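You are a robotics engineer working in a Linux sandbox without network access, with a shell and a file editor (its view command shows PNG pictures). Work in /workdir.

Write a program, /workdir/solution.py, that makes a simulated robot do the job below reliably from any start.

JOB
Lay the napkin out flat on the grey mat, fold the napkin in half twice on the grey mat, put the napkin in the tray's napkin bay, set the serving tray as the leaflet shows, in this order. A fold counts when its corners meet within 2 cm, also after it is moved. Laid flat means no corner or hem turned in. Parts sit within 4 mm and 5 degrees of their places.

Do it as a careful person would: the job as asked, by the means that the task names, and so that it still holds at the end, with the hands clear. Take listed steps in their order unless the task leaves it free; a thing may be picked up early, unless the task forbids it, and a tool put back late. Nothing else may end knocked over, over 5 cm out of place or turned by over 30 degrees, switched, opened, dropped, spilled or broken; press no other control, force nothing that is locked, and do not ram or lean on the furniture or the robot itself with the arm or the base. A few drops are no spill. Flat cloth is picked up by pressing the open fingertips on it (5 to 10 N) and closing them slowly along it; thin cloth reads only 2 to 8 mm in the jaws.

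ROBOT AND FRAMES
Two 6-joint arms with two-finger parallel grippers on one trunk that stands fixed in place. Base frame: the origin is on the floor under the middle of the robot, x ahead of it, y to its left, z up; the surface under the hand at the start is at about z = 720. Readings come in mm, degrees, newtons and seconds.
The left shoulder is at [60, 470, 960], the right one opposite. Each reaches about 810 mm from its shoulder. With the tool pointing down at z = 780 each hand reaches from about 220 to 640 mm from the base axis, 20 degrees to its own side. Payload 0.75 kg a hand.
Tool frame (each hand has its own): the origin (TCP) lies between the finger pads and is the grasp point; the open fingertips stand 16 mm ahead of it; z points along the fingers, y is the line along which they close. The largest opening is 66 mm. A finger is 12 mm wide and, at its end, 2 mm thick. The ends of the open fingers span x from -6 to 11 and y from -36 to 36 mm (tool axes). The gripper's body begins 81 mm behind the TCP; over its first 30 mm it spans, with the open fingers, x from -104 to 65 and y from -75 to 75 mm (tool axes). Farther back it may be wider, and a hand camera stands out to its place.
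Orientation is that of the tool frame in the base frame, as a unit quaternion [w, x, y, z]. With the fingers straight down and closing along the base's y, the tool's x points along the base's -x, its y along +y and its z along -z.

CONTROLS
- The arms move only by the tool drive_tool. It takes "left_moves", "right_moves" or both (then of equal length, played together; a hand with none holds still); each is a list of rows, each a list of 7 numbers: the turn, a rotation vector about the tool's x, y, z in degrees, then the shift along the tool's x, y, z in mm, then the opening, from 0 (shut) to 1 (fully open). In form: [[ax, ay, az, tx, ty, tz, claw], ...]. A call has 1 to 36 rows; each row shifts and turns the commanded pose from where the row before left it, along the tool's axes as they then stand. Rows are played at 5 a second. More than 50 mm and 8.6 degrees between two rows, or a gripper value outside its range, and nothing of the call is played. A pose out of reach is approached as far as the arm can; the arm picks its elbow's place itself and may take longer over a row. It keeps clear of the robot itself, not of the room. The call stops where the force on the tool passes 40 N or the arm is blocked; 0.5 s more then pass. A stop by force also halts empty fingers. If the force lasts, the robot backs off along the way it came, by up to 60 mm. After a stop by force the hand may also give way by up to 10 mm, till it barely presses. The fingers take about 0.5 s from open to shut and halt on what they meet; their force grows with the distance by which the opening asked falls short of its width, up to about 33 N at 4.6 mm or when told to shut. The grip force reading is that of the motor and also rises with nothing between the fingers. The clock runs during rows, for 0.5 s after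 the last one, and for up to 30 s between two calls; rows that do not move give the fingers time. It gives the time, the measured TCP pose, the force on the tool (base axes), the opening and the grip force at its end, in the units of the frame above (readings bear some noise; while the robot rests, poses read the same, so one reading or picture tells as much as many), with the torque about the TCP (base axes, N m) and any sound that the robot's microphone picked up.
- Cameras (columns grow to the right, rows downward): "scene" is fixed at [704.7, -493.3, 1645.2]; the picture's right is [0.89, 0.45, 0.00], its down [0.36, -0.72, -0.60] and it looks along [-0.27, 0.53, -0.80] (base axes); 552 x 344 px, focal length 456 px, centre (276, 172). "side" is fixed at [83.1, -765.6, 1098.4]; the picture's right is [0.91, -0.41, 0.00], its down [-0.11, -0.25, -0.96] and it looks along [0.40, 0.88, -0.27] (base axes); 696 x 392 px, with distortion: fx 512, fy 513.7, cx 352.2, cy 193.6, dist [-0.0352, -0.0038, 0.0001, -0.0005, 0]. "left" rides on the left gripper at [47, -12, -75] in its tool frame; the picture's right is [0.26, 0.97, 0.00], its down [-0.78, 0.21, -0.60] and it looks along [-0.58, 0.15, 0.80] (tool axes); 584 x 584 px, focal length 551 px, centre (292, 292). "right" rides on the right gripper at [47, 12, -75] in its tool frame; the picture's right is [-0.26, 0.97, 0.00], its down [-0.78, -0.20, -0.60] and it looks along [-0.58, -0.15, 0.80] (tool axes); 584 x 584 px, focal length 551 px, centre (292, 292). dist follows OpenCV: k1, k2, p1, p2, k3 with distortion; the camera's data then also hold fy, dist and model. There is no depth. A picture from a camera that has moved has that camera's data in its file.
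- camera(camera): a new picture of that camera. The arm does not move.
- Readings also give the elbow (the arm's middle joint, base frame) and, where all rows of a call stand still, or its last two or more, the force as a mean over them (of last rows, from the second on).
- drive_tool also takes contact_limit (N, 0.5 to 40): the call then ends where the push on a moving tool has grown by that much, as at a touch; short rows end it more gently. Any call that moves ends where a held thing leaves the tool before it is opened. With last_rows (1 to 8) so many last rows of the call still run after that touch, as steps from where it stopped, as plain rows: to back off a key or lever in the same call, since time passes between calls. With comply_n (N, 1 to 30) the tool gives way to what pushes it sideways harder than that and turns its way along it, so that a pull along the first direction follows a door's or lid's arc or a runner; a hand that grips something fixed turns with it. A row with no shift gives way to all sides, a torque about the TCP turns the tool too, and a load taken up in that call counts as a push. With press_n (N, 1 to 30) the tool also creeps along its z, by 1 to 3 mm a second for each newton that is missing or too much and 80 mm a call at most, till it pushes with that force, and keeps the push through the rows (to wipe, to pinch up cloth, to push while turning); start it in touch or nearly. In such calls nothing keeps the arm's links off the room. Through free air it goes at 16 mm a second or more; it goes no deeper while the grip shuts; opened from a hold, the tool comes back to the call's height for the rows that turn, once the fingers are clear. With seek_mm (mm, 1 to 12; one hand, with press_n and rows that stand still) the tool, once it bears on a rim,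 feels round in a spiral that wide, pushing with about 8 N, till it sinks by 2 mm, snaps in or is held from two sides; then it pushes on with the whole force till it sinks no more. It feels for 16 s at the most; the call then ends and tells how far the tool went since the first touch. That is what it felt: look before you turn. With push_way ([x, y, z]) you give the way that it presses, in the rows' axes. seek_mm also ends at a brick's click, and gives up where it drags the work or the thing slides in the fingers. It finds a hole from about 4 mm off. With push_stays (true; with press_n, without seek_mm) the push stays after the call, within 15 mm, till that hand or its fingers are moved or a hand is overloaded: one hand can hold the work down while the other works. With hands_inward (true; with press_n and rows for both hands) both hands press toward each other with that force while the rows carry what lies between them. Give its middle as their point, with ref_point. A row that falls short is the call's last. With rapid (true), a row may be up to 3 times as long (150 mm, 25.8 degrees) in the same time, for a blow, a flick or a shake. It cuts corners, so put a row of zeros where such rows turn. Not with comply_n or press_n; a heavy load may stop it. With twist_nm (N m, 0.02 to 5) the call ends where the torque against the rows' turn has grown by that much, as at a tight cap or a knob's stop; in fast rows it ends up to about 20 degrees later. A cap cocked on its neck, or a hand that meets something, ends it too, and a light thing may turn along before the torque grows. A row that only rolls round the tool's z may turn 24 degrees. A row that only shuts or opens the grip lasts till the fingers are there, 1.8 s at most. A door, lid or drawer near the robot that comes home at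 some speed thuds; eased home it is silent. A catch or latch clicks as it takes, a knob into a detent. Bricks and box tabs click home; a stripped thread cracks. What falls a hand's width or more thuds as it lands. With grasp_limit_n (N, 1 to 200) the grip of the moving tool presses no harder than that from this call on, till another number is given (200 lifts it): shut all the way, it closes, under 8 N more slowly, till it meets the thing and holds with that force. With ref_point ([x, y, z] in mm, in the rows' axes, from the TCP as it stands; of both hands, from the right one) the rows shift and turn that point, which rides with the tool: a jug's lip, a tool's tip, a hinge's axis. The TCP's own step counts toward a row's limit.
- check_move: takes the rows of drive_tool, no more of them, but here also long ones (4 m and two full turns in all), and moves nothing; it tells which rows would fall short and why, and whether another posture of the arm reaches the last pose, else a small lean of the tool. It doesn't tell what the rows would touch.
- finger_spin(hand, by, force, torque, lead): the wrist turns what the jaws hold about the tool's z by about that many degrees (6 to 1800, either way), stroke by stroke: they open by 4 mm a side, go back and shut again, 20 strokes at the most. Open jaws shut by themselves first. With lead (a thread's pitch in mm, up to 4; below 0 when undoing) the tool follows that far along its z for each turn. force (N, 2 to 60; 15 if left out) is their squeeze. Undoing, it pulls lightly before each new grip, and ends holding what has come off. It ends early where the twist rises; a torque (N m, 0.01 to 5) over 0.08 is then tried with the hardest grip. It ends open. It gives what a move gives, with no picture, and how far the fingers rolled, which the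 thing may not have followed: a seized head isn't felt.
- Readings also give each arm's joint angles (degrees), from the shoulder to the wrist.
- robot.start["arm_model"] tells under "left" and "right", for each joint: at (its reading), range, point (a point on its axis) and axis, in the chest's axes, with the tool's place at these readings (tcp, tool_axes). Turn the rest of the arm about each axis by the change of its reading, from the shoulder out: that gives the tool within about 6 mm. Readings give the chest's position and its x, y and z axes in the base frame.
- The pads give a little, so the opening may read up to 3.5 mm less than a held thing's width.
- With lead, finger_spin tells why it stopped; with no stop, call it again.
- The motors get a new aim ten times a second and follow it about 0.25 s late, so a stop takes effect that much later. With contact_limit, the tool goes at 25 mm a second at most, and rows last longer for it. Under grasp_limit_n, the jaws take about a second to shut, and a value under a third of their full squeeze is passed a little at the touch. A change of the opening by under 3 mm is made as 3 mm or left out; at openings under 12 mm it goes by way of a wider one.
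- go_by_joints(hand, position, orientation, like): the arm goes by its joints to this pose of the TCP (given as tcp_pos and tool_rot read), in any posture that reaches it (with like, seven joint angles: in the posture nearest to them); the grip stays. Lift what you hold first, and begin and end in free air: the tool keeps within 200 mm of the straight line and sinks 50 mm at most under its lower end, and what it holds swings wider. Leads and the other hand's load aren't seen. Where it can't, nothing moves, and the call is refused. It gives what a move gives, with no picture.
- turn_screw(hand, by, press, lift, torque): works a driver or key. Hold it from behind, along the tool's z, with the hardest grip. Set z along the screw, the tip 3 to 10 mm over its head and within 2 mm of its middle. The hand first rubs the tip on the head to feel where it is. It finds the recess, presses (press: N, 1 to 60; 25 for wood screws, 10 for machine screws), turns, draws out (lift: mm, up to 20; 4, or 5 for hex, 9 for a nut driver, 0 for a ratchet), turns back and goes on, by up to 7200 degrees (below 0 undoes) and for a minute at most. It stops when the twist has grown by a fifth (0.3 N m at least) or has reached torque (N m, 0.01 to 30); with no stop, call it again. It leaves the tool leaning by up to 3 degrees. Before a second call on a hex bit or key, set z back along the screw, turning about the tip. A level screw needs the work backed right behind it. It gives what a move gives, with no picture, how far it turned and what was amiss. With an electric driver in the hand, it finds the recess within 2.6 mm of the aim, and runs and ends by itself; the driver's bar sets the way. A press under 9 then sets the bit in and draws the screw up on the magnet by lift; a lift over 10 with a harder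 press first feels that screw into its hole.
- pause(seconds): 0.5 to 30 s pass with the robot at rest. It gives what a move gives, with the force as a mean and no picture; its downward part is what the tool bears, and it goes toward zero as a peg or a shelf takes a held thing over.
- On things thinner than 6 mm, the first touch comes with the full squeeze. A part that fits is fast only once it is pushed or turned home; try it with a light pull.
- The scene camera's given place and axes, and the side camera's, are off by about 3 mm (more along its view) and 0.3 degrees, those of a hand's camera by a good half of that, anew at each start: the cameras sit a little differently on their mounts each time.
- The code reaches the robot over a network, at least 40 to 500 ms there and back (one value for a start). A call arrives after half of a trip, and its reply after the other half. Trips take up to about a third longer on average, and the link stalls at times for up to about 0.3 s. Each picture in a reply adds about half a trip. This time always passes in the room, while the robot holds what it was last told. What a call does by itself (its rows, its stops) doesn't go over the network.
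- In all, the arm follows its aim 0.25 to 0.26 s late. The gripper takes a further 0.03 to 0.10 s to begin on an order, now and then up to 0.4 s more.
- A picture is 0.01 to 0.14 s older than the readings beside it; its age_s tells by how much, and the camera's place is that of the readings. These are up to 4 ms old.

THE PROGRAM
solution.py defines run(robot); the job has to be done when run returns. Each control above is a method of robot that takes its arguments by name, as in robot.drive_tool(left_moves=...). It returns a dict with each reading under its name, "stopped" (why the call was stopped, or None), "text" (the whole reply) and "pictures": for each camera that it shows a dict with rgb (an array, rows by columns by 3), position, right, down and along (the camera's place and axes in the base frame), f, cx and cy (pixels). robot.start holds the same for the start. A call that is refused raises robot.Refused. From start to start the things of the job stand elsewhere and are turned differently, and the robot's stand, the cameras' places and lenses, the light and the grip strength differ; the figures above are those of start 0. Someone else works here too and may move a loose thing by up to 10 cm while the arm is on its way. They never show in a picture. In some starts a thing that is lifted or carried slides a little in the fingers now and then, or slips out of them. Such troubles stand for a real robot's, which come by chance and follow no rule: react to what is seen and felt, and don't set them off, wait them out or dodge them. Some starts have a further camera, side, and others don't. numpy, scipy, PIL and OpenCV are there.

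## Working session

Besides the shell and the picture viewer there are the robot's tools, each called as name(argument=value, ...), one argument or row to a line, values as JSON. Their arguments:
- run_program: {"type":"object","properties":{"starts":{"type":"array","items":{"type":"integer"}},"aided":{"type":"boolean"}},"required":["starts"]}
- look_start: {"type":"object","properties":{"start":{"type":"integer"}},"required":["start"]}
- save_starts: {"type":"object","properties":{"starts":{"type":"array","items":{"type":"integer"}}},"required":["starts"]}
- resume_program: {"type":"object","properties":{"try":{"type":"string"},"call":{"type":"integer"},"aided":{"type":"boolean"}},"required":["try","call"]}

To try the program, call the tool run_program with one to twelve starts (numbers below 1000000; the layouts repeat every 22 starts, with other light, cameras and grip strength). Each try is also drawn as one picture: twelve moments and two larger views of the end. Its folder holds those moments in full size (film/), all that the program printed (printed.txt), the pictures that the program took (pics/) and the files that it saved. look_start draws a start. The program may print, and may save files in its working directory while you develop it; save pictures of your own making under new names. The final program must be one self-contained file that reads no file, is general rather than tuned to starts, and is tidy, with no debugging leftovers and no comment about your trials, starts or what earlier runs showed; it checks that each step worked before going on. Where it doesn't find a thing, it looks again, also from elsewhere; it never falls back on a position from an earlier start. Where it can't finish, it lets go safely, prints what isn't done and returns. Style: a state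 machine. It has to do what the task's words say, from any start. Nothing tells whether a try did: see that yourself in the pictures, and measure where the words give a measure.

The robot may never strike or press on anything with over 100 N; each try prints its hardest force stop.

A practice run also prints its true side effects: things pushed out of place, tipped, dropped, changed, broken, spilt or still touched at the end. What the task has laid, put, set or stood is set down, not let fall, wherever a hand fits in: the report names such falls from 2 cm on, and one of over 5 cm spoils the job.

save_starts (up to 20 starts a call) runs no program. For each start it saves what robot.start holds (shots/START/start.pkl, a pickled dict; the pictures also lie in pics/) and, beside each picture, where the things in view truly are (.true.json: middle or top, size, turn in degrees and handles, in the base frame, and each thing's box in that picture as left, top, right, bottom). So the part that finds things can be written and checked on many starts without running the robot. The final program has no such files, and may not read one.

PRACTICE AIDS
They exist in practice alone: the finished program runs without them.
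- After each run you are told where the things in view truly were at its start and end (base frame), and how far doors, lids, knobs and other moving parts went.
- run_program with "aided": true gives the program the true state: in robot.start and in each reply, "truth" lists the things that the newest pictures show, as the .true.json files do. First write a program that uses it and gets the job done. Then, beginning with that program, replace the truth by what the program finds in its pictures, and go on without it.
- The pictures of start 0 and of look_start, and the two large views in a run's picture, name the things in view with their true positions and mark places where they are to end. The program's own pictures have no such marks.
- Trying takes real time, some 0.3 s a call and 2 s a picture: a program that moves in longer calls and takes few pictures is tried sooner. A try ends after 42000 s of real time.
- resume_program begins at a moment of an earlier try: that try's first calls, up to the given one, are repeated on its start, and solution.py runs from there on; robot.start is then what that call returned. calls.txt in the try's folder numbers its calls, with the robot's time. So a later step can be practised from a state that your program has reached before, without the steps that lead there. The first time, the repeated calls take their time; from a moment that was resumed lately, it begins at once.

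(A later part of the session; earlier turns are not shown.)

```bash
cd /workdir; tail -c +19800 src/f_cloth.py | head -c 29000
```

```text
)[:2]) > 655:
                    log('   fetch', worst)  #D
                    self.fetch_corner(napkin, worst)
                    fetched = worst
                    continue
                ears[worst] += 1
                log('   ear', worst, ears[worst])  #D
                with suppress(Trouble):
                    if ears[worst] % 2:
                        self.body.wipe(self.left, corners[worst] - out * 1.4 * cuts[worst], out, 0.6 * cuts[worst] + 24)
                    else:
                        self.turn_out(corners[worst], out, cuts[worst])
            elif fetched is not None:
                pass
            elif cuts.max() < 13 and norm(long) - norm(short) > 10 and stretches < 2:
                # Ripples shorten one diagonal; they are drawn out from both of its ends.
                stretches, way = stretches + 1, unit(short) * 50
                self.pull(napkin, way)
                self.pull(napkin, -way, moved=way)
            elif open_wide and turned[worst] <= 0:
                self.flat, self.wanted = napkin, None
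                return "mark_hem"
            elif tugs < 2 and not open_wide:
                tugs, worst = tugs + 1, np.argmax(cuts + np.maximum(lacks, np.roll(lacks, -1)).clip(0))
                self.pull(napkin, unit(napkin.frame.middle - corners[worst]) * 80)
            else:
                break
            fetched = None
        raise Trouble("the napkin does not lie flat")

    def pinch_middle(self, spot, R, cloth, probes):
        """Pinch so much cloth close by a spot on the middle line, which has a red stripe on one side and a light one on the other.

        The stripes are read at each probe: a way toward the far hem, a distance along it and about the length of cloth up to there.
        """
        body, left = self.body, self.left
        body.go(left, (spot - R[:, 2] * TIP + 50 * UP, R, JAW), speed=180)
        _D.tag = 'line!'  #D
        view, red = body.view(left), CHECK / 4 if self.red_hems["far"] else -CHECK / 4
        lines = [run - length + wrap(red_stripe(view, spot + way * run + UP, way) + length - red, CHECK) for way, run, length in probes]
        ridge = lines[-1] - lines[0]
        log('   line', round(np.mean(lines), 1), 'ridge', round(ridge, 1))  #D
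        spot = at(spot + unit(sum(way for way, _, _ in probes)) * (np.mean(lines) + 2), self.level)
        body.pinch(left, spot, R, max(cloth - ridge + (CHECK if ridge > 26 else 0), 14), within=1.5)
        self.level = left.tips[2]
        nap('pinched'); pic(body, left, 'gathered')  #D

    def mark_hem(self):
        """Pinch a crease into the middle of the left hem, so that it bends just there when the right one is raised."""
        body, left, corners = self.body, self.left, self.flat.corners()[0]
        self.crease, self.level = unit(corners[2:].mean(0) - corners[:2].mean(0)), CLOTH
        yaw, spot = bearing(self.crease), corners[2:].mean(0) - self.crease * 18
        # Each hem halves a stripe, and the opposite hem one of the other colour.
        for first, second, way in (("left", "right", yaw), ("far", "near", yaw - 90)):
            ends = [self.flat.extent(corners.mean(0) + heading(out) * 125, out)[1] for out in (way, way + 180)]
            self.red_hems[first] = abs(wrap(ends[0], CHECK)) < abs(wrap(ends[1], CHECK))
            self.red_hems[second] = not self.red_hems[first]
            log('   hems', first, wrap(np.array(ends), CHECK))  #D
        self.turned_round = self.red_hems["left"] != self.red_hems["far"] and not self.turned_round
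        if self.turned_round:
            self.wanted = corners[3]
            log('!! turned round')  #D
            return "lift_napkin"
        if left.can_stand(spot, yaw):
            self.pinch_middle(spot, left.standing(spot, yaw), 36, [(heading(yaw - 90), 0, 0)])
            body.let_go(left)
        return "hand_over_hem"

    def hand_over_hem(self):
        """Pinch the middle of the right hem and give it, doubled, to the right hand."""
        body, left, right, crease = self.body, self.left, self.right, self.crease
        yaw, spot = bearing(crease), self.flat.corners()[0][:2].mean(0) + crease * 14
        self.pinch_middle(spot, left.standing(spot, yaw - 180, 15), 40, [(heading(yaw - 90), 0, 0)])
        meeting = next(p for p in spot - np.outer(range(4, 500, 2), crease) if norm((p - right.shoulder)[:2]) < 766)
        raised, R = at(meeting, TABLE + 210), left.pose[1]
        grip, level, _ = right.pointing(raised - 22 * UP, yaw, 76)
        body.go_both([left.poised(at(spot, TABLE + 105), R), left.poised(at(spot, raised[2]), R), left.poised(raised, facing(yaw - 180, 35))],
                     [(grip - level[:, 2] * gap, level, JAW) for gap in (170, 140, 100)], speed=110)
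        body.settle(left, raised - left.pose[1][:, 2] * TIP, tries=1)
        nap('offered')  #D
        self.close_on(right, left.tips - 20 * UP - level[:, 2] * 3, level, level[:, 2] * 85)
        body.grip(left, 40, 2)
        body.go(left, (left.place + crease * 40 + 60 * UP, None, JAW))
        return "pinch_hem"

    def pinch_hem(self):
        """Pinch the middle of the left hem too; a pleat in it is first drawn out by a corner."""
        left, right = self.left, self.right
        for pulls in range(4):
            napkin = self.look_down(right.tips + self.crease * 250, beyond=right.tips[1] + 220)
            hem = napkin.hem(bearing(self.crease))
            lack, middle = NAPKIN - len(hem), len(hem) // 2
            log('   corners', hem[0], hem[-1], len(hem))  #D
            if lack > 150:
                break
            if -16 < lack < 32:
                ways = unit(hem[[middle - 50, middle + 10]] - hem[[middle - 10, middle + 50]])
                across = unit(ways.sum(0))
                spot = hem[middle] + np.cross(across, UP) * 17
                probes = [(way, side * 32, side * (39 + 0.35 * lack)) for way, side in zip(ways, (1, -1))]
                self.pinch_middle(spot, left.standing(spot, bearing(across) + 90), 38, probes)
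                return "fold_first"
            outs = unit(hem[[0, -1]] - hem[[-1, 0]])
            spots = np.array([hem[end * 34] + np.cross(unit(hem[end] - hem[end * 70]), UP) * 30 * end for end in (1, -1)])
            goals = spots + (outs + self.crease * 0.3) * (lack + 25)
            free = np.flatnonzero(self.pressable(spots) & self.pressable(goals))
            if pulls == 3 or lack < 0 or not len(free):
                break
            end = free[pulls % len(free)]
            self.body.slide(left, spots[end], goals[end])
        raise Trouble("the left hem does not lie open")

    def fold_first(self):
        """Lift the napkin by the line between the hands and draw it down taut, so that the halves lie on each other."""
        body, left, right = self.body, self.left, self.right
        far, near = right.within_reach(min(595, self.tray.middle[0] + 212), 762), right.within_reach(336, 712)
        way, span, rise = unit(near - far), NAPKIN - 55, 10
        crease = np.cross(way, UP)
        R = turn(0, 0, wrap(bearing(crease) - bearing(left.pose[1][:, 1]) + 90, 180)) @ left.pose[1]

        def pair(share, height):
            grip = at(far + (near - far) * share, TABLE + height)
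            lean = np.interp(height, (36, 58, 84), (48, 58, 72))
            ahead = span + TIP * np.sin(np.radians(lean))
            return left.poised(grip + crease * ahead + rise * UP, R), right.pointing(grip, bearing(crease), lean)

        level = right.tips + unit(at(left.tips - right.tips, 0)) * span + rise * UP
        body.go(left, left.poised(level, left.pose[1]), speed=130)
        body.go_both([left.poised(at(level, TABLE + 205 + rise), left.pose[1]), pair(0.0, 205)[0]],
                     [right.pointing(at(right.place, TABLE + 205), bearing(self.crease), 72), pair(0.0, 205)[1]], speed=130)
        body.wait(1.0)
        nap('hang'); log('   span', round(norm(left.tips - right.tips)), round(span), left.force, right.force, left.width, right.width)  #D
        keys = (0.03, 172), (0.18, 156), (0.42, 136), (0.62, 102), (0.8, 62), (0.93, 40), (1.0, 36)
        body.go_both(*zip(*[pair(*key) for key in keys]), speed=100)
        nap('laid')  #D
        if not left.holds or not right.holds:
            raise Trouble("the napkin slipped from a hand")
        body.grip(right, 30, 2)
        body.go(right, *[(right.place - crease * back + up * UP, right.pose[1], None) for back, up in ((34, 4), (48, 75))], speed=130)
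        body.go(right, self.rest(right), speed=230)
        nap('free')  #D
        body.go(left, left.poised(at(left.tips + way * 20, TABLE + 16), left.pose[1]), speed=80)
        body.let_go(left, way * 15)
        self.napkin_place, self.napkin_yaw = near + crease * NAPKIN / 2 - way * NAPKIN / 4, bearing(-way)
        return "settle_strip"

    def look_at_folded(self, size):
        """See the folded napkin, whose frame has its x axis pointing away from the last fold, and check its size."""
        napkin = self.look_down(self.napkin_place, 480, wide=size[1] > 300)
        frame = napkin.align(self.napkin_yaw)
        self.napkin_yaw, self.wanted = frame.yaw, frame.corners[2]
        if np.abs(frame.size - size).max() > 40:
            raise Trouble("the fold is not straight")
        return napkin

    def strip_room(self, frame):
        """How much room is to spare, at the tightest place, for folding the strip where it lies."""
        shoulder = at(self.left.shoulder, TABLE)
        return np.min([self.clearance(frame.outline) - 6, -self.tray.margin(frame.place(45, -NAPKIN / 2)) - 62,
                       568 - norm(frame.place(45, -NAPKIN / 2 - 150) - shoulder),
                       625 - norm(frame.place(45, NAPKIN / 2 + 120) - shoulder), frame.place(-NAPKIN / 4, 150)[..., 0] - 310], 0)

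    def settle_strip(self):
        """Slide the folded strip wholly onto the mat, to where the hand can fold it."""
        for _ in range(5):
            self.strip = self.look_at_folded((NAPKIN / 2, NAPKIN))
            log('   room', round(self.strip_room(self.strip.frame)))  #D
            if self.strip_room(self.strip.frame) > 0:
                return "check_strip"
            self.shift(self.strip, (NAPKIN / 2, NAPKIN), lambda frame: -2 * np.minimum(self.strip_room(frame), 22))
        raise Trouble("the folded strip cannot be brought onto the mat")

    def look_at_layers(self, napkin, side, hems):
        left, frame = self.left, napkin.frame
        self.body.go(left, left.overlooking(frame.place(*(frame.size / 2 - 15) * [1, side]), 250, ANY_ROLL), speed=230)
        _D.tag = 'close'  #D
        return Layers(self.body.view(left), napkin, side, [self.red_hems[hem] for hem in hems])

    def check_gap(self, gap, spare=0.0):
        """The corners must meet with a margin for what is not seen; the margin is given up as time runs on."""
        if gap > O(_D.state, np.interp(self.body.time, (PATIENCE / 2, PATIENCE), (17, 24)) + spare):
            raise Trouble(f"the corners of the fold lie {gap:.0f} mm apart")

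    def check_strip(self):
        """Check that the corners meet at both ends of the strip."""
        frame, self.strip_ends = self.strip.frame, {}
        rel('strip', heading(frame.yaw + 90))  #D
        for hem, side in (("right", -1), ("left", 1)):
            layers = self.look_at_layers(self.strip, side, ("far", hem))
            width = self.strip.extent(frame.place(*(frame.size / 2 - 56) * [1, side]), frame.yaw)[0]
            if width + 0.5 * layers.bare[0] < 174 and self.visits["check_strip"] < 4:
                # The crease has flopped back onto the strip.
                log('   flopped', hem, round(width))  #D
                self.body.wipe(self.left, frame.place(frame.size[0] / 2 + 180 - 2 * width, side * 160, CLOTH), -heading(frame.yaw), 25)
                return "settle_strip"
            across = layers.bare[0] if layers.bare[0] > 3 else -max(2 * width - NAPKIN, 2 * (178 - width), 0)
            self.strip_ends[hem] = layers.corner, np.array([layers.bare[1], across])
            log('   strip', hem, round(width), layers.bare, round(layers.fit, 2))  #D
            if side > 0: peek(self, frame)  #D
            self.check_gap(np.hypot(layers.bare[1], max(abs(across), 2 * width - NAPKIN)))
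        return "take_end"

    def take_edge(self, spot, way, inward, depth, slant, least):
        """Raise an arch in the edge that faces against that way, and close on all its layers; returns where it was taken."""
        body, left, side = self.body, self.left, np.cross(way, UP)
        R = left.standing(spot + way * inward, bearing(way))
        self.level = body.arch(left, spot + way * inward, R)
        body.go(left, (left.place + 55 * UP - way * 25 + side * 12, R, JAW))
        _D.tag = 'arch!'  #D
        mouth = arch_mouth(body.view(left), at(spot + side * 8, TABLE), way) + side * 2.5
        body.scoop(left, at(mouth, self.level + 1.5), way, depth, slant)
        body.check_grip(left, least, -way * 25)
        return mouth

    def take_end(self):
        """Take the strip's right end near its corners."""
        corners, edge = self.strip.corners()[0], self.strip.hem(self.strip.frame.yaw + 180)
        way = unit(edge[20:170].mean(0) - edge[-170:-20].mean(0))
        rel('start', way)  #D
        end, goal = (corners[first] + unit(corners[last] - corners[first]) * 137 for first, last in ((0, 1), (3, 2)))
        mouth = self.take_edge(end, way, 26, 10, 45, 1.55)
        self.fold = mouth, way, (goal - mouth) @ way, 4 + 0.4 * (end - mouth) @ np.cross(way, UP)
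        return "fold_second"

    def fold_second(self):
        """Carry the strip's right end over onto its left one, turned so that the side that is not held trails."""
        body, left, (mouth, way, length, aside) = self.body, self.left, self.fold

        def stop(run, height, pitch, yaw=0.0):
            spot = mouth + (way + np.cross(way, UP) * aside / length) * run
            return left.poised(at(spot, TABLE + height), facing(bearing(way) - 90 + yaw, 0, pitch))

        body.go(left, stop(25, 40, 36), speed=100)
        pic(body, left, 'lifted'); log('   lifted w', left.width)  #D
        if left.width < 1.65 and self.visits["fold_second"] < 3:
            body.go(left, stop(14, 16, 45), speed=80)
            body.let_go(left, -way * 25)
            raise Trouble("only one layer of the strip was taken")
        keys = (75, 75, 20, 0), (190, 165, 0, 25), (260, 141, -15, 25), (311, 87, -30, 12)
        body.go(left, *[stop(*key) for key in keys], speed=100)
        pic(body, left, 'nearly')  #D
        body.trace(left, [stop(*key)[:2] for key in np.linspace(keys[-1], (length - 16, 18, -34, 0), 6)[1:]])
        nap('laid2'); rel('laid', way); log('   tips', round((left.tips - mouth) @ way - length), round((left.tips - mouth) @ np.cross(way, UP)), round(left.tips[2]), round(length))  #D
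        pic(body, left, 'landed')  #D
        body.let_go(left, way * 25)
        self.napkin_place, self.napkin_yaw = self.strip.frame.middle + way * NAPKIN / 4, bearing(way)
        self.flaps = 0
        return "check_square"

    def look_at_square(self, level):
        """See the twice folded napkin from four sides; returns its frame and its heights on a grid from its inmost corner."""
        left, views = self.left, []
        out = heading(left.azimuth(self.napkin_place))
        for back, aside in ((60, -60), (160, 0), (60, 60)):
            eyes = [self.napkin_place + 350 * UP - out * (back + more) + np.cross(UP, out) * aside for more in range(0, 300, 20)]
            stops = filter(None, (left.sighting(eye, self.napkin_place, bearing(out)) for eye in eyes))
            self.body.go(left, next(stops, None) or left.overlooking(self.napkin_place, 400), speed=230)
            _D.tag = 'stereo'  #D
            views.append(self.body.view(left))
        self.body.go(left, left.overlooking(self.napkin_place, 450, ANY_ROLL), speed=230)
        _D.tag = 'stereo'  #D
        views.append(self.body.view(left))
        self.square = Lying(views + views[-1:] * 3, level + 5)      # the view from straight above outvotes the others
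        frame = self.square.align(self.napkin_yaw)
        self.napkin_place, self.napkin_yaw, self.wanted = frame.middle, frame.yaw, frame.corners[1]
        steps = np.arange(0, NAPKIN / 2, CELL)
        nap('square', False); rel('end', heading(frame.yaw)); log('   frame', frame.middle, frame.size, round(frame.yaw))  #D
        return frame, relief(views, frame.place(steps - frame.size[0] / 2, frame.size[1] / 2 - steps[:, None], level))

    def corner_gap(self, fresh=False):
        """How far apart the four corners lie: what shows beyond the top one, and what the fresh fold has hidden under it."""
        frame, layers = self.square.frame, self.look_at_layers(self.square, -1, ("right", "near"))
        if fresh:
            (_, right), (corner, left) = self.strip_ends["right"], self.strip_ends["left"]
            beyond = (frame.own(layers.corner) - frame.own(corner)) * [1, -1]
            self.hidden = np.maximum(np.maximum(right - [6, 0], np.where(layers.bare > 5, 0, beyond) - np.minimum(left, 0)), 0)
            log('   beyond', beyond, 'right', right, 'left', left)  #D
        sizes = np.array([self.square.extent(frame.place(*(frame.size / 2 - 48) * [1, -1]), frame.yaw - way)[0] for way in (0, 90)])
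        gap = norm(np.maximum(layers.bare + self.hidden, 2 * (sizes - 189))) + 200 * max(0.86 - layers.fit, 0)
        log('   GAP', round(gap), 'true', max(gaps()) if _D.truth else '', 'bare', layers.bare, 'hid', self.hidden, 'sizes', np.round(sizes), 'fit', round(layers.fit, 2))  #D
        return gap

    def check_square(self):
        """Check that the halves lie flat on each other; the corner that was not held may lie turned back on top."""
        frame, heights = self.look_at_square(TABLE)
        steps = np.arange(len(heights)) * CELL
        rise = (heights - np.minimum.accumulate(np.where(steps > 24, heights, np.inf), 1))[:, steps < 110]
        raised = (rise.max(1) > 7) & (steps < 168)
        row = np.flatnonzero(~raised & (steps >= 90))[0] - 13
        if steps[row] > 64 and self.flaps < 3:
            crest = rise[row].argmax()
            edge = np.flatnonzero(rise[row, :crest] < rise[row, crest] / 2)[-1]
            self.flap = steps[edge], steps[row], heights[row, crest] - rise[row, crest]
            log('   flap', np.array(self.flap), heights[row, 10:55].astype(int).tolist())  #D
            return "open_flap"
        self.loop = np.median(heights[42:52, 3:7]) - np.median(heights[42:52, 24:34])
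        log('   loop', self.loop)  #D
        self.check_gap(self.corner_gap(fresh=not self.visits["stow"]), spare=5)
        return "stow"

    def open_flap(self):
        """Take the turned corner by its hem and lay it out."""
        body, left, frame, (u, v, base) = self.body, self.left, self.square.frame, self.flap
        self.flaps += 1

        def place(u, v, height):
            return frame.place(u - frame.size[0] / 2, frame.size[1] / 2 - v, TABLE + height)

        body.nip(left, place(u + 11, v - 3, base + 3), facing(frame.yaw - 72, 0, 6), 44)
        first, last = np.array([u + 11, v - 3, base + 3, 18, 6]), np.array([np.hypot(u, v) + 2, 28, 14, 88, -42])
        arc = np.array([10, 6, 0.45 * norm((last - first)[:2]), 0, 0])
        keys = [first + (last - first) * (1 - np.cos(angle)) / 2 + arc * np.sin(angle) for angle in np.linspace(0, np.pi, 13)[1:]]
        for stretch in (keys[:-2], keys[-2:]):
            body.trace(left, [left.poised(place(*key[:3]), facing(frame.yaw - 90 + key[3], 0, key[4]))[:2] for key in stretch])
        pic(body, left, 'opened'); log('   arc', round(arc[2]), 'end', left.tips - place(*last[:3]))  #D
        nap('laid3')  #D
        body.let_go(left, heading(frame.yaw + 90) * 25)
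        return "check_square"

    def stow(self):
        """Take the folded napkin by its fold and draw it over the tray's rim into the bay, as far as the hand reaches."""
        if self.visits["stow"] == 1:
            self.see_tray()
            self.park(self.right)
        body, left, frame, bay = self.body, self.left, self.square.frame, self.bay
        edge, way = frame.place(-frame.size[0] / 2, 0, self.level), heading(frame.yaw)
        if self.loop > 5 and self.visits["stow"] == 1:
            body.scoop(left, edge - 0.5 * UP, way, 18, 55)
            body.check_grip(left, 2.15, -way * 25)
        else:
            self.take_edge(at(edge, CLOTH), way, 12, 14, 50, 1.9)
        nap('pinched3'); rel('pinched', way); pic(body, left, 'gripped')  #D
        ys = np.arange(min(bay.own(edge)[1] - 60, 250), -91, -5)
        last = ys[norm((bay.place(0, ys) - left.shoulder)[:, :2]) < 672][-1]
        stops = [left.poised(at(edge - way * 10, TABLE + 55), facing(frame.yaw - 90, 0, 30))]
        stops += [left.poised(bay.place(0, y, TABLE + height), facing(bay.yaw, 0, 25))
                  for y, height in ((ys[0], 62), (135, 68), ((135 + last) / 2, 58), (last, 24))]
        body.go(left, *stops, speed=90)
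        nap('in')  #D
        body.let_go(left)
        self.napkin_place, self.napkin_yaw, self.nudges = bay.place(0, last + 85), bay.yaw + 90, 0
        return "check_bay"

    def check_bay(self):
        """Slide the napkin until it lies wholly in the bay."""
        body, bay = self.body, self.bay
        frame, _ = self.look_at_square(BAY_FLOOR)
        log('   bay margin', round(bay.margin(self.square.outline).min()), bay.own(frame.middle), round(frame.yaw - 90 - bay.yaw))  #D
        if bay.margin(self.square.outline).min() > 3 or self.nudges > 3:
            self.check_gap(self.corner_gap())
            self.stowed = True
            return "find_parts"
        way = bay.middle - frame.middle
        spot = frame.middle + unit(way) * 52 + (BAY_FLOOR + 2 - TABLE) * UP
        arm, self.nudges = self.nearest_arm(spot + way), self.nudges + 1
        body.go(body.other(arm), self.rest(body.other(arm)), speed=230)
        body.slide(arm, spot, spot + way)
        body.go(arm, self.rest(arm), speed=230)
        return "check_bay"
```

```bash
cd /workdir; wc -c src/*; tail -c 7600 src/a_core.py
```

```text
 34649 src/a_core.py
  3563 src/b_calib.py
  4539 src/c_plan.py
 13757 src/d_cloth_sight.py
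  6284 src/e_part_sight.py
 41896 src/f_cloth.py
 21896 src/g_parts.py
  6833 src/h_job.py
  6562 src/z_dev.py
139979 total
rns the spot at the height at which they met it."""
        over, miss, wide = spot - R[:, 2] * TIP, np.zeros(3), max(opening, straddle)
        self.go(arm, (over + 50 * UP, R, wide), (over + 20 * UP, R, wide), speed=160)
        for tries_left in (2, 1, 0):
            for height in (14, 7):
                self.settle(arm, over + height * UP - miss, R, within=1.0, tries=1)
            if arm.tips[2] > spot[2] + 11:
                self.settle(arm, over + 7 * UP - miss, R, within=1.0, tries=1)
            if wide > opening:
                self.grip(arm, opening, 2)
            arm.gauge()
            self.bear(arm, [(spot - miss + UP * z, R, opening) for z in (3, 0, 0)], 2)
            for _ in range(4):
                height = arm.tips[2]
                self.bear(arm, [(at(spot - miss, height), R, opening)], 4)
                if height - arm.tips[2] < 1.2:
                    break
            off = at(arm.tips - spot, 0)
            if not tries_left or abs(off @ R[:, 1]) < within and norm(off) < 2.5 * within:
                return at(spot - miss, arm.tips[2])
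            miss = miss + 0.6 * off
            self.go(arm, (over + 30 * UP, R, opening), (over + 28 * UP, R, wide))

    def hover(self, arm, p, R, opening=None):
        """Bring the free hand exactly to a pose from above, so that its joints are ready to go on downward."""
        self.go(arm, (p + 26 * UP, R, opening), speed=110)
        for rises in ((18, 12), (5, 0)):
            ceiling = max(arm.place[2] - 2, p[2] - 3)
            self.trace(arm, [(at(p, min(p[2] + rise, ceiling)), R) for rise in rises])
            log('      hover', round(ceiling + 2 - p[2]), arm.place - p)  #D

    def lower(self, arm, poses):
        """Lower what the hand holds exactly along poses (place, axes), pressing lightly on what it meets."""
        first, R = poses[0]
        self.hover(arm, first + 9 * UP, R)
        log('      over', arm.place - first - 9 * UP)  #D
        self.trace(arm, [(first + rise * UP, R) for rise in (5, 2.5)] + poses, 1.5)
        log('      down', arm.place - poses[-1][0], arm.force)  #D

    def push(self, arm, pushes, enough=np.inf):
        """Push straight down with growing force, or until the hand has sunk far enough, and ease off."""
        tips, R, most = arm.tips, arm.pose[1], max(arm.strength(*arm.pose), 8)
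        for newtons in pushes:
            self.bear(arm, [(at(tips, arm.tips[2] - 1), R, arm.opening)] * 2, min(newtons, most))
            log('      push', min(newtons, most), arm.tips - tips, arm.force)  #D
            if newtons >= most or norm(arm.force) > 28 or newtons > 12 and tips[2] - arm.tips[2] > enough:
                break
        self.bear(arm, [(at(tips, arm.tips[2]), R, arm.opening)], 0)

    def pinch(self, arm, spot, R, opening, newtons=5.0, within=2.0):
        """Gather flat cloth between the fingertips."""
        spot = self.touch(arm, spot, R, opening, within, straddle=34)
        widths = [opening, *np.linspace(opening, 0, 2 + int(opening / 5))]
        for _ in range(3):
            if not self.bear(arm, [(spot, R, width) for width in widths], newtons):
                break
            widths = np.linspace(arm.width, 0, 2 + int(arm.width / 5))
        log('   pinch', spot, 'tips', arm.tips - spot, 'w', arm.width, 'F', arm.force)  #D
        self.check_grip(arm)

    def check_grip(self, arm, least=0.3, back=(0, 0, 0)):
        if arm.width < least:
            self.let_go(arm, back)
            raise Trouble("the fingers did not get hold of the cloth")

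    def nip(self, arm, spot, R, opening):
        """Close the fingertips on a spot without pressing down, so that they take only what stands higher."""
        p = spot - R[:, 2] * TIP
        self.go(arm, (p + 75 * UP, R, opening), speed=180)
        self.hover(arm, p + 16 * UP, R)
        self.trace(arm, [(p + rise * UP, R) for rise in (10, 5, 2, 0)])
        pic(self, arm, 'nip'); log('   toe', arm.place - p)  #D
        self.grip(arm, 0, 5)
        log('   nip w', arm.width)  #D
        self.check_grip(arm)

    def arch(self, arm, spot, R):
        """Push cloth up into an arch between the fingertips and leave it standing; returns the height of its foot."""
        spot = self.touch(arm, spot, R, JAW, within=3)
        self.bear(arm, [(spot, R, width) for width in [JAW, *np.arange(JAW, 29, -3)]], 12)
        self.bear(arm, [(spot + UP * rise, R, arm.opening) for rise in (6, 12, 12)], 0)
        return spot[2]

    def scoop(self, arm, edge, way, depth, slant):
        """Slip the lower of the slanted fingers that way under a raised edge, and close on it."""
        R, gape = facing(bearing(way) - 90, 0, slant), 54
        p = edge + R[:, 1] * gape / 2 - R[:, 2] * TIP
        self.go(arm, (p - way * 10 + 70 * UP, R, gape), speed=180)
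        self.hover(arm, p - way * 10 + 14 * UP, R)
        self.trace(arm, [(p - way * 8 + rise * UP, R) for rise in (8, 3, 1)])
        self.trace(arm, [(p + way * run, R) for run in np.linspace(-6, depth, 5)])
        for _ in range(3):
            if (arm.place - p) @ way > depth - 6:
                break
            log('   stalled', arm.place - p)  #D
            self.trace(arm, [(at(p + way * depth, min(arm.place[2] + 0.5, p[2] + 2)), R)])
        pic(self, arm, 'scoop'); log('   toe', arm.place - p)  #D
        self.grip(arm, 0, 4)
        log('   scoop w', arm.width)  #D

    def wipe(self, arm, flap, way, before):
        """Pin cloth with one fingertip some way before a flap, and sweep the other through the flap, close over the cloth."""
        R = arm.standing(flap + way * 10, arm.standing_yaw(flap + way * 10, bearing(way) + 90))
        way = R[:, 1] * np.sign(R[:, 1] @ way)
        tilt = turn(np.cross(way, UP) * 5)
        R, line = tilt @ R, tilt @ way
        spot = self.touch(arm, flap - way * before + line * 7, R, 14, within=4) - line * 7
        log('   wipe', spot, round(bearing(way)), 'lean', round(np.degrees(np.arccos(-R[2, 2]))))  #D
        self.bear(arm, [(spot + line * width / 2, R, width) for width in np.linspace(14, JAW, 8)], 3)
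        self.go(arm, (arm.place + 70 * UP, None, None))

    def slide(self, arm, spot, goal, turned=0.0):
        """Press the open fingertips on cloth and take it along to the goal, turning with it."""
        goal = goal + unit(at(goal - spot, 0)) * 8      # the soft joints stop short by so much
        yaw = arm.azimuth((spot + goal) / 2)
        first, last = arm.standing(spot, yaw - turned / 2), arm.standing(goal, yaw + turned / 2)
        way, spot = at(goal - spot, 0), self.touch(arm, spot, first, 40, within=6)
        self.bear(arm, [(spot + way * t, turn(turn_vector(last @ first.T) * t) @ first, 40)
                        for t in ease(np.linspace(0, 1, 4 + int(norm(way) / 18)))], 6)
        self.go(arm, (arm.place + 60 * UP, None, None))

    def smooth_out(self, arm, way):
        """Set pinched cloth down that way on, and stroke it flat with the opening fingers."""
        tips, R = arm.tips, arm.pose[1]
        spot, arm.lag = at(tips + way, TABLE), np.zeros(6)
        self.go(arm, (spot - way * 0.4 + 12 * UP - R[:, 2] * TIP, R, None), speed=80)
        self.bear(arm, [(spot, R, 0)], 1)
        self.bear(arm, [(spot, R, opening) for opening in (0, 14, 28, 42)], 3)
        self.go(arm, (arm.place + 90 * UP, None, None))

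    def let_go(self, arm, back=(0, 0, 0)):
        """Open a little, so that the fingers take no cloth along, and rise."""
        self.grip(arm, 24, 2)
        self.go(arm, (arm.place + back + 20 * UP, None, None), (arm.place + back + 90 * UP, None, JAW), speed=140)
```

```bash
cd /workdir; cat src/d_cloth_sight.py
```

```text
# ------------------------------------------------------- seeing the napkin

NAPKIN = 372.0      # length of a hem
CHECK = NAPKIN / 12.5   # period of its pattern


def redness(rgb):
    r, g, b = np.moveaxis(rgb / (rgb.sum(-1, keepdims=True) + 40), -1, 0)
    return r - g - 1.6 * np.abs(g - b - 0.004) - np.maximum(g - b - 0.025, 0)


def checks(red):
    """The red checks of the napkin and the pink ones that adjoin them."""
    pink = cv2.morphologyEx((red > 0.028).astype(np.uint8), cv2.MORPH_OPEN, disc(3))
    strong = cv2.morphologyEx((red > 0.085).astype(np.uint8), cv2.MORPH_OPEN, disc(3))
    _, labels = cv2.connectedComponents(pink)
    return np.isin(labels, np.unique(labels[(strong > 0) & (pink > 0)])).astype(np.uint8)


def outline_in(view, distance):
    """Where a picture shows the napkin (1), something else (0) or nothing that can be told (-1)."""
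    per_mm = view.focal[0] / distance
    mask = cv2.morphologyEx(checks(redness(balanced(view))), cv2.MORPH_CLOSE, disc(24 * per_mm))
    mask = cv2.dilate(mask, disc(6 * per_mm)).astype(np.int8)
    mask[view.free() == 0] = -1
    return mask


def sample(image, pixels, outside):
    u = np.round(pixels).astype(int)
    inside = (u >= 0).all(-1) & (u < image.shape[1::-1]).all(-1)
    return np.where(inside, image[np.where(inside, u[..., 1], 0), np.where(inside, u[..., 0], 0)], outside)


def red_stripe(view, spot, way):
    """How far that way from a spot the middle of the nearest red stripe lies."""
    steps, rows = np.arange(-44.0, 45.0), np.arange(-30.0, 31.0, 2)[:, None]
    red = view.shows(redness(balanced(view)), spot + rows[..., None] * np.cross(way, UP) + steps[:, None] * way)
    weights = np.isfinite(red) * np.cos(steps / 90 * np.pi) ** 2 * np.cos(rows / 64 * np.pi) + 1e-9
    red = np.clip(np.nan_to_num(red), 0, 0.25)
    wave = ((red - np.average(red, 1, weights, keepdims=True)) * weights).sum(0) @ np.exp(-2j * np.pi / CHECK * steps)
    return -CHECK * np.angle(wave) / (2 * np.pi)


def arch_mouth(view, spot, way):
    """The shadow under an arch in a hem that runs across that way, close by the spot."""
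    points = spot + np.arange(-26.0, 17.0)[:, None, None] * way + np.arange(-28.0, 29.0)[:, None] * np.cross(way, UP)
    light = cv2.GaussianBlur(np.nan_to_num(view.shows(view.rgb[..., 0], points), nan=255), (0, 0), 3)
    log('   mouth', points.reshape(-1, 3)[light.argmin()] - spot, round(light.min() / np.median(light[0]), 2))  #D
    if light.min() > 0.8 * np.median(light[0]):
        raise Trouble("the hem did not rise")
    return points.reshape(-1, 3)[light.argmin()]


def relief(views, points):
    """How high over a grid of points the views agree best on the pattern."""
    images, heights, misfits = [np.log(balanced(view) + 20) for view in views], np.arange(-4.0, 40), []
    with warnings.catch_warnings(action="ignore"):
        for height in heights:
            layers = np.array([view.shows(image, points + height * UP) for view, image in zip(views, images)])
            layers -= np.nanmean(layers + 0 * layers.sum(0), (1, 2), keepdims=True)
            misfits.append(cv2.GaussianBlur(np.fmin(np.sqrt(np.nanvar(layers, 0, ddof=1).sum(-1)), 0.3), (0, 0), 2))
    return ndimage.median_filter(heights[np.argmin(misfits, 0)], 5)


class Hanging:
    """The lower end of the hanging napkin, carved out by its outlines in several views."""

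    def __init__(self, views, grip):
        self.views = views
        self.masks = [outline_in(view, norm(view.eye[:2] - grip[:2])) for view in views]
        span = np.arange(-170, 171, 4.0)
        grid = np.stack(np.meshgrid(grip[0] + span, grip[1] + span, np.arange(max(grip[2] - 600, TABLE + 40), grip[2] - 80, 4.0),
                                    indexing="ij"), -1)
        votes = np.array([sample(mask, view.project(grid), -1) for view, mask in zip(views, self.masks)])
        labels, _ = ndimage.label((votes != 0).all(0) & ((votes > 0).sum(0) >= 2), np.ones((3, 3, 3)))
        sizes = np.bincount(labels.ravel(), minlength=2)[1:]
        log('   voxels', sorted(sizes)[-3:])  #D
        if sizes.max() < 200:
            raise Trouble("the napkin is not seen hanging from the hand")
        self.tip = self.lowest(grid[np.isin(labels, 1 + np.flatnonzero(sizes > 0.05 * sizes.max()))])
        # Seen edge-on, the very tip is too thin to show, so one view may miss it.
        self.tip = self.lowest(grid[(norm(grid - self.tip) < 38) & ((votes > 0).sum(0) >= 2)])
        self.sure = all(sample(mask, view.project(self.tip - 12 * UP), -1) >= 0 for view, mask in zip(views, self.masks))

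    @staticmethod
    def lowest(points):
        points = points[points[:, 2] < points[:, 2].min() + 3]
        return points[np.argmin(norm(points - np.median(points, 0)))] + UP

    def section(self, height):
        """The middle of the napkin that far above its tip, and the way from there to one of its hems."""
        middle = self.tip
        for level in np.linspace(0, height, int(height / 6) + 1)[1:]:
            middle = at(middle, self.tip[2] + level)
            acrosses, middles, halves = [], [], []
            steps = np.arange(-level * 1.5 - 15, level * 1.5 + 15)
            for view, mask in zip(self.views, self.masks):
                across = unit(np.cross(UP, middle - view.eye))
                runs, count = ndimage.label(sample(mask, view.project(middle + steps[:, None] * across), -1) > 0)
                if count:
                    run = steps[runs == runs[runs > 0][np.argmin(np.abs(steps[runs > 0]))]]
                    acrosses.append(across[:2])
                    middles.append(run.mean())
                    halves.append(max(np.ptp(run) / 2 - 3, 0))
            if len(acrosses) < 2:
                raise Trouble("the napkin's tip is not seen clearly")
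            middle = middle + at(np.linalg.lstsq(acrosses, middles, rcond=None)[0], 0)
        ways = np.array([heading(a) for a in range(0, 180, 3)])
        shares = np.abs(ways[:, :2] @ np.transpose(acrosses))
        lengths = np.minimum(shares @ halves / (shares ** 2).sum(1), 1.1 * height)
        best = np.argmin(norm(shares * lengths[:, None] - halves))
        return middle, ways[best] * lengths[best]


class Lying:
    """The outline and pattern of the napkin where it lies, from views above it."""

    def __init__(self, views, level=TABLE + 1):
        self.level, points = level, plan(level)
        images = [balanced(view) for view in views]
        self.red = mosaic(views, map(redness, images), points)
        pink, strong = (cv2.morphologyEx((self.red > least).astype(np.uint8), cv2.MORPH_OPEN, disc(3))
                        for least in (0.026, 0.085))
        pink &= cv2.dilate(strong, disc(44 / CELL))
        labels, _ = ndimage.label(cv2.morphologyEx(pink, cv2.MORPH_CLOSE, disc(34 / CELL)))
        sizes = np.bincount(labels.ravel(), minlength=2)[1:] * CELL ** 2
        if sizes.max() < 0.04 * NAPKIN ** 2:
            raise Trouble("the napkin is not seen")
        self.mask = self.with_white_checks(labels == 1 + sizes.argmax(), mosaic(views, [rgb.min(-1) for rgb in images], points))
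        self.share = self.mask.sum() * CELL ** 2 / NAPKIN ** 2
        self.points = points[self.mask]
        self.outline = points[self.mask & ~ndimage.binary_erosion(self.mask)]
        self.hidden = points[self.mask & ndimage.binary_dilation(np.isnan(self.red), iterations=3)]
        middle, size, yaw = cv2.minAreaRect(self.outline[:, :2].astype(np.float32))
        self.frame = Frame(middle, wrap(yaw, 90), np.array(size if abs(wrap(yaw, 180)) < 45 else size[::-1]) + CELL)

    @staticmethod
    def with_white_checks(mask, light):
        """Add the light patches on the border of the coloured checks, unless they reach far out as the table does."""
        gap = ndimage.distance_transform_edt(~mask) * CELL
        ground = smoothed(np.where((gap > 14) & (gap < 30), light, np.nan), 10)
        patches, _ = ndimage.label((gap > 0) & (light > 1.3 * ground) & (light > 0.5 * np.nanpercentile(light[mask], 80)))
        mask = mask | ~np.isin(patches, [0, *np.unique(patches[gap > 20])])
        labels, _ = ndimage.label(cv2.morphologyEx(mask.astype(np.uint8), cv2.MORPH_OPEN, disc(3)))
        return ndimage.binary_fill_holes(labels == 1 + np.bincount(labels.ravel())[1:].argmax())

    def depth(self, spots):
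        """How far inside the outline the spots lie."""
        cells = np.moveaxis(np.asarray(spots)[..., :2] - PLAN_CORNER, -1, 0) / CELL
        return ndimage.map_coordinates(ndimage.distance_transform_edt(self.mask) * CELL, cells.reshape(2, -1), order=1)

    def stripes(self, spot, yaws, reach=36.0):
        """Strength and phase, as complex numbers, of the stripes that cross each yaw round a spot."""
        offsets, red = self.points - at(spot, self.level), np.nan_to_num(np.clip(self.red[self.mask], 0, 0.25))
        near = norm(offsets) < reach
        if not near.any():
            raise Trouble("the napkin lies out of shape")
        weights = np.cos(norm(offsets[near]) / reach * np.pi / 2)
        red = (red[near] - np.average(red[near], weights=weights)) * weights / weights.sum()
        return np.exp(-2j * np.pi / CHECK * np.array([heading(yaw) for yaw in yaws]) @ offsets[near].T) @ red

    def threads(self, spot, yaws, reach=36.0):
        """That one of the yaws along which the threads run round a spot."""
        return yaws[np.argmax(np.abs(self.stripes(spot, yaws, reach)) + np.abs(self.stripes(spot, yaws + 90, reach)))]

    def extent(self, spot, yaw):
        """The length along the thread through a spot that runs about that way, and how far past a red stripe's middle it ends."""
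        yaw = self.threads(spot, yaw + np.arange(-12, 12.1, 0.5), 44)
        runs, sides = Frame(spot, yaw, self.frame.size).own(self.points).T
        lanes = [runs[np.abs(sides - side) < 1.5] for side in range(-15, 16, 3)]
        near, far = np.median([(lane.min(initial=0), lane.max(initial=0)) for lane in lanes], 0)
        return far - near, far + CHECK * np.angle(self.stripes(spot, [yaw], 44)[0]) / (2 * np.pi)

    def corner(self, outward):
        """The corner that points about that way: its place, the ways of its hems and how much is cut off it."""
        point = self.outline[np.argmax(self.outline @ heading(outward))]
        near = self.points[norm(self.points - point) < 50]
        yaw = self.threads(near.mean(0), bearing(near.mean(0) - point) - 45 + np.arange(-30.0, 31.0))
        hems = heading([yaw, yaw + 90])
        place = at((np.min(near @ hems.T, 0) - CELL / 2) @ hems, self.level)
        return place, hems, norm(self.outline - place).min()

    def has_like_hems(self, corner, hems):
        """Whether both hems of a corner run along stripes of the same colour."""
        first, second = self.stripes(corner + hems.sum(0) * 46, bearing(-hems), 44)
        return abs(np.angle(first / second)) < 1.1

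    def corners(self):
        """What corner() tells, for all four in the order of the frame's."""
        return [np.array(values) for values in zip(*[self.corner(self.frame.yaw + angle) for angle in (-135, -45, 45, 135)])]

    def hem(self, outward):
        """A point for each millimetre of the hem that faces that way, from its right end on."""
        first, last = (self.corner(outward + angle)[0] for angle in (-55, 55))
        along = unit(last - first)
        out = np.cross(along, UP)
        runs, rises = (self.outline - first) @ along, (self.outline - first) @ out
        steps = np.arange(30, norm(last - first) - 25, 15)
        knots = np.array([first, *(first + along * step + out * rises[np.abs(runs - step) < 4].max() for step in steps), last])
        done = np.concatenate([[0], np.cumsum(norm(np.diff(knots, axis=0)))])
        return np.stack([np.interp(np.arange(done[-1]), done, column) for column in knots.T], -1)

    def align(self, yaw):
        """Take the side that is nearest to that yaw for the frame's x axis."""
        quarters = round((yaw - self.frame.yaw) / 90)
        self.frame = Frame(self.frame.middle, self.frame.yaw + 90 * quarters, np.roll(self.frame.size, quarters))
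        return self.frame


class Layers:
    """The folded napkin's corner that lies ahead in its frame and to that side, seen from close above.

    The top layer's corner is found by its checks; reds tells which of its two hems run along red stripes.
    """

    def __init__(self, view, napkin, side, reds):
        frame, red, steps, fits = napkin.frame, redness(balanced(view)), np.arange(-110.0, 30), []
        wave = np.clip(3 * np.cos((np.arange(-44, -1) + 2.5) / CHECK * 2 * np.pi), -1, 1)
        rows, columns = (0.5 + wave * (0.5 if is_red else -0.5) for is_red in reds)
        pattern = (0.07 * np.add.outer(rows, columns) + 0.09 * np.outer(rows, columns)).astype(np.float32)
        for yaw in frame.yaw + np.arange(-10, 11, 2):
            points = Frame(frame.place(*frame.size / 2 * [1, side]), yaw, frame.size).place(steps[:, None], side * steps, napkin.level)
            image = np.nan_to_num(view.shows(red, points))
            scores = cv2.matchTemplate(image[40:118, 40:118], pattern, cv2.TM_CCOEFF_NORMED)
            cell = np.unravel_index(np.argmax(scores + 0.002 * np.indices(scores.shape).sum(0)), scores.shape)
            fits.append((scores[cell], np.add(cell, 84), image, points))
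        self.fit, (row, column), image, points = max(fits, key=lambda fit: fit[0])
        pink = cv2.morphologyEx((image > 0.028).astype(np.uint8), cv2.MORPH_OPEN, np.ones((2, 2)))
        ends = [np.percentile((lanes * np.arange(len(steps))).max(1), 80) for lanes in (pink.T[column - 40:column], pink[row - 40:row])]
        self.corner, self.bare = points[row, column], np.maximum(np.subtract(ends, (row, column)) - 1, 0)
```

```bash
cd /workdir; cat tools/low.py; sed -n '/^def peek/,/^def /p' src/z_dev.py; cd tools; python3 low.py "221 225"
```

```text
from geo import *
S=lib();S.log=lambda *a:None;rows=[]
for r in sys.argv[1].split():
  for d in sorted(glob.glob(f'/workdir/runs/{r}_start*')):
    no=int(d.split('start')[1]);fresh=False
    for p in pics(f'{r}:{no}'):
        if p['state']=='fold_first': fresh=True
        if p['tag']=='low!' and fresh:
            fresh=False;c=np.array(tr(p,'napkin')['own_corners'],float);k=np.argsort(c[:,1]);L=c[k[2:]];u=S.unit(S.at(L.mean(0)-c[k[:2]].mean(0),0));v=np.cross(u,S.UP)
            i=sorted(k[2:]);top,bot=(0,1) if i==[0,1] else (2,3) if i==[2,3] else (i[0],i[1])
            dd=c[top]-c[bot];V=mkview(S,p);im=np.clip(S.balanced(V)*1.0,0,255).astype(np.uint8) if 0 else p['rgb']
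            rows.append((dd@v,lab(cv2.resize(im[::-1,::-1][120:440,100:500],None,fx=0.8,fy=0.8),f'{no} v{dd@v:.0f} u{dd@u:.0f}')))
mont([r[1] for r in sorted(rows,key=lambda r:abs(r[0]))],6,'/workdir/view/m.png')
def peek(job, frame):
    c = frame.place(12 - frame.size[0] / 2, frame.size[1] / 2 - 10); left = job.left
    try:
        for a, e in ((150, 35), (165, 35), (150, 45), (165, 45), (180, 45), (165, 55), (180, 60)):
            stop = left.sighting(c + 170 * (heading(frame.yaw + a) * np.cos(np.radians(e)) + UP * np.sin(np.radians(e))), c)
            if stop and stop[0][2] > TABLE + 35:
                job.body.go(left, (stop[0] + 60 * UP, stop[1], JAW), stop, speed=230); pic(job.body, left, 'low!'); job.body.go(left, (stop[0] + 90 * UP, None, JAW)); log('   peek', a, e); break
    except Trouble as t: log('   peek', t)
```

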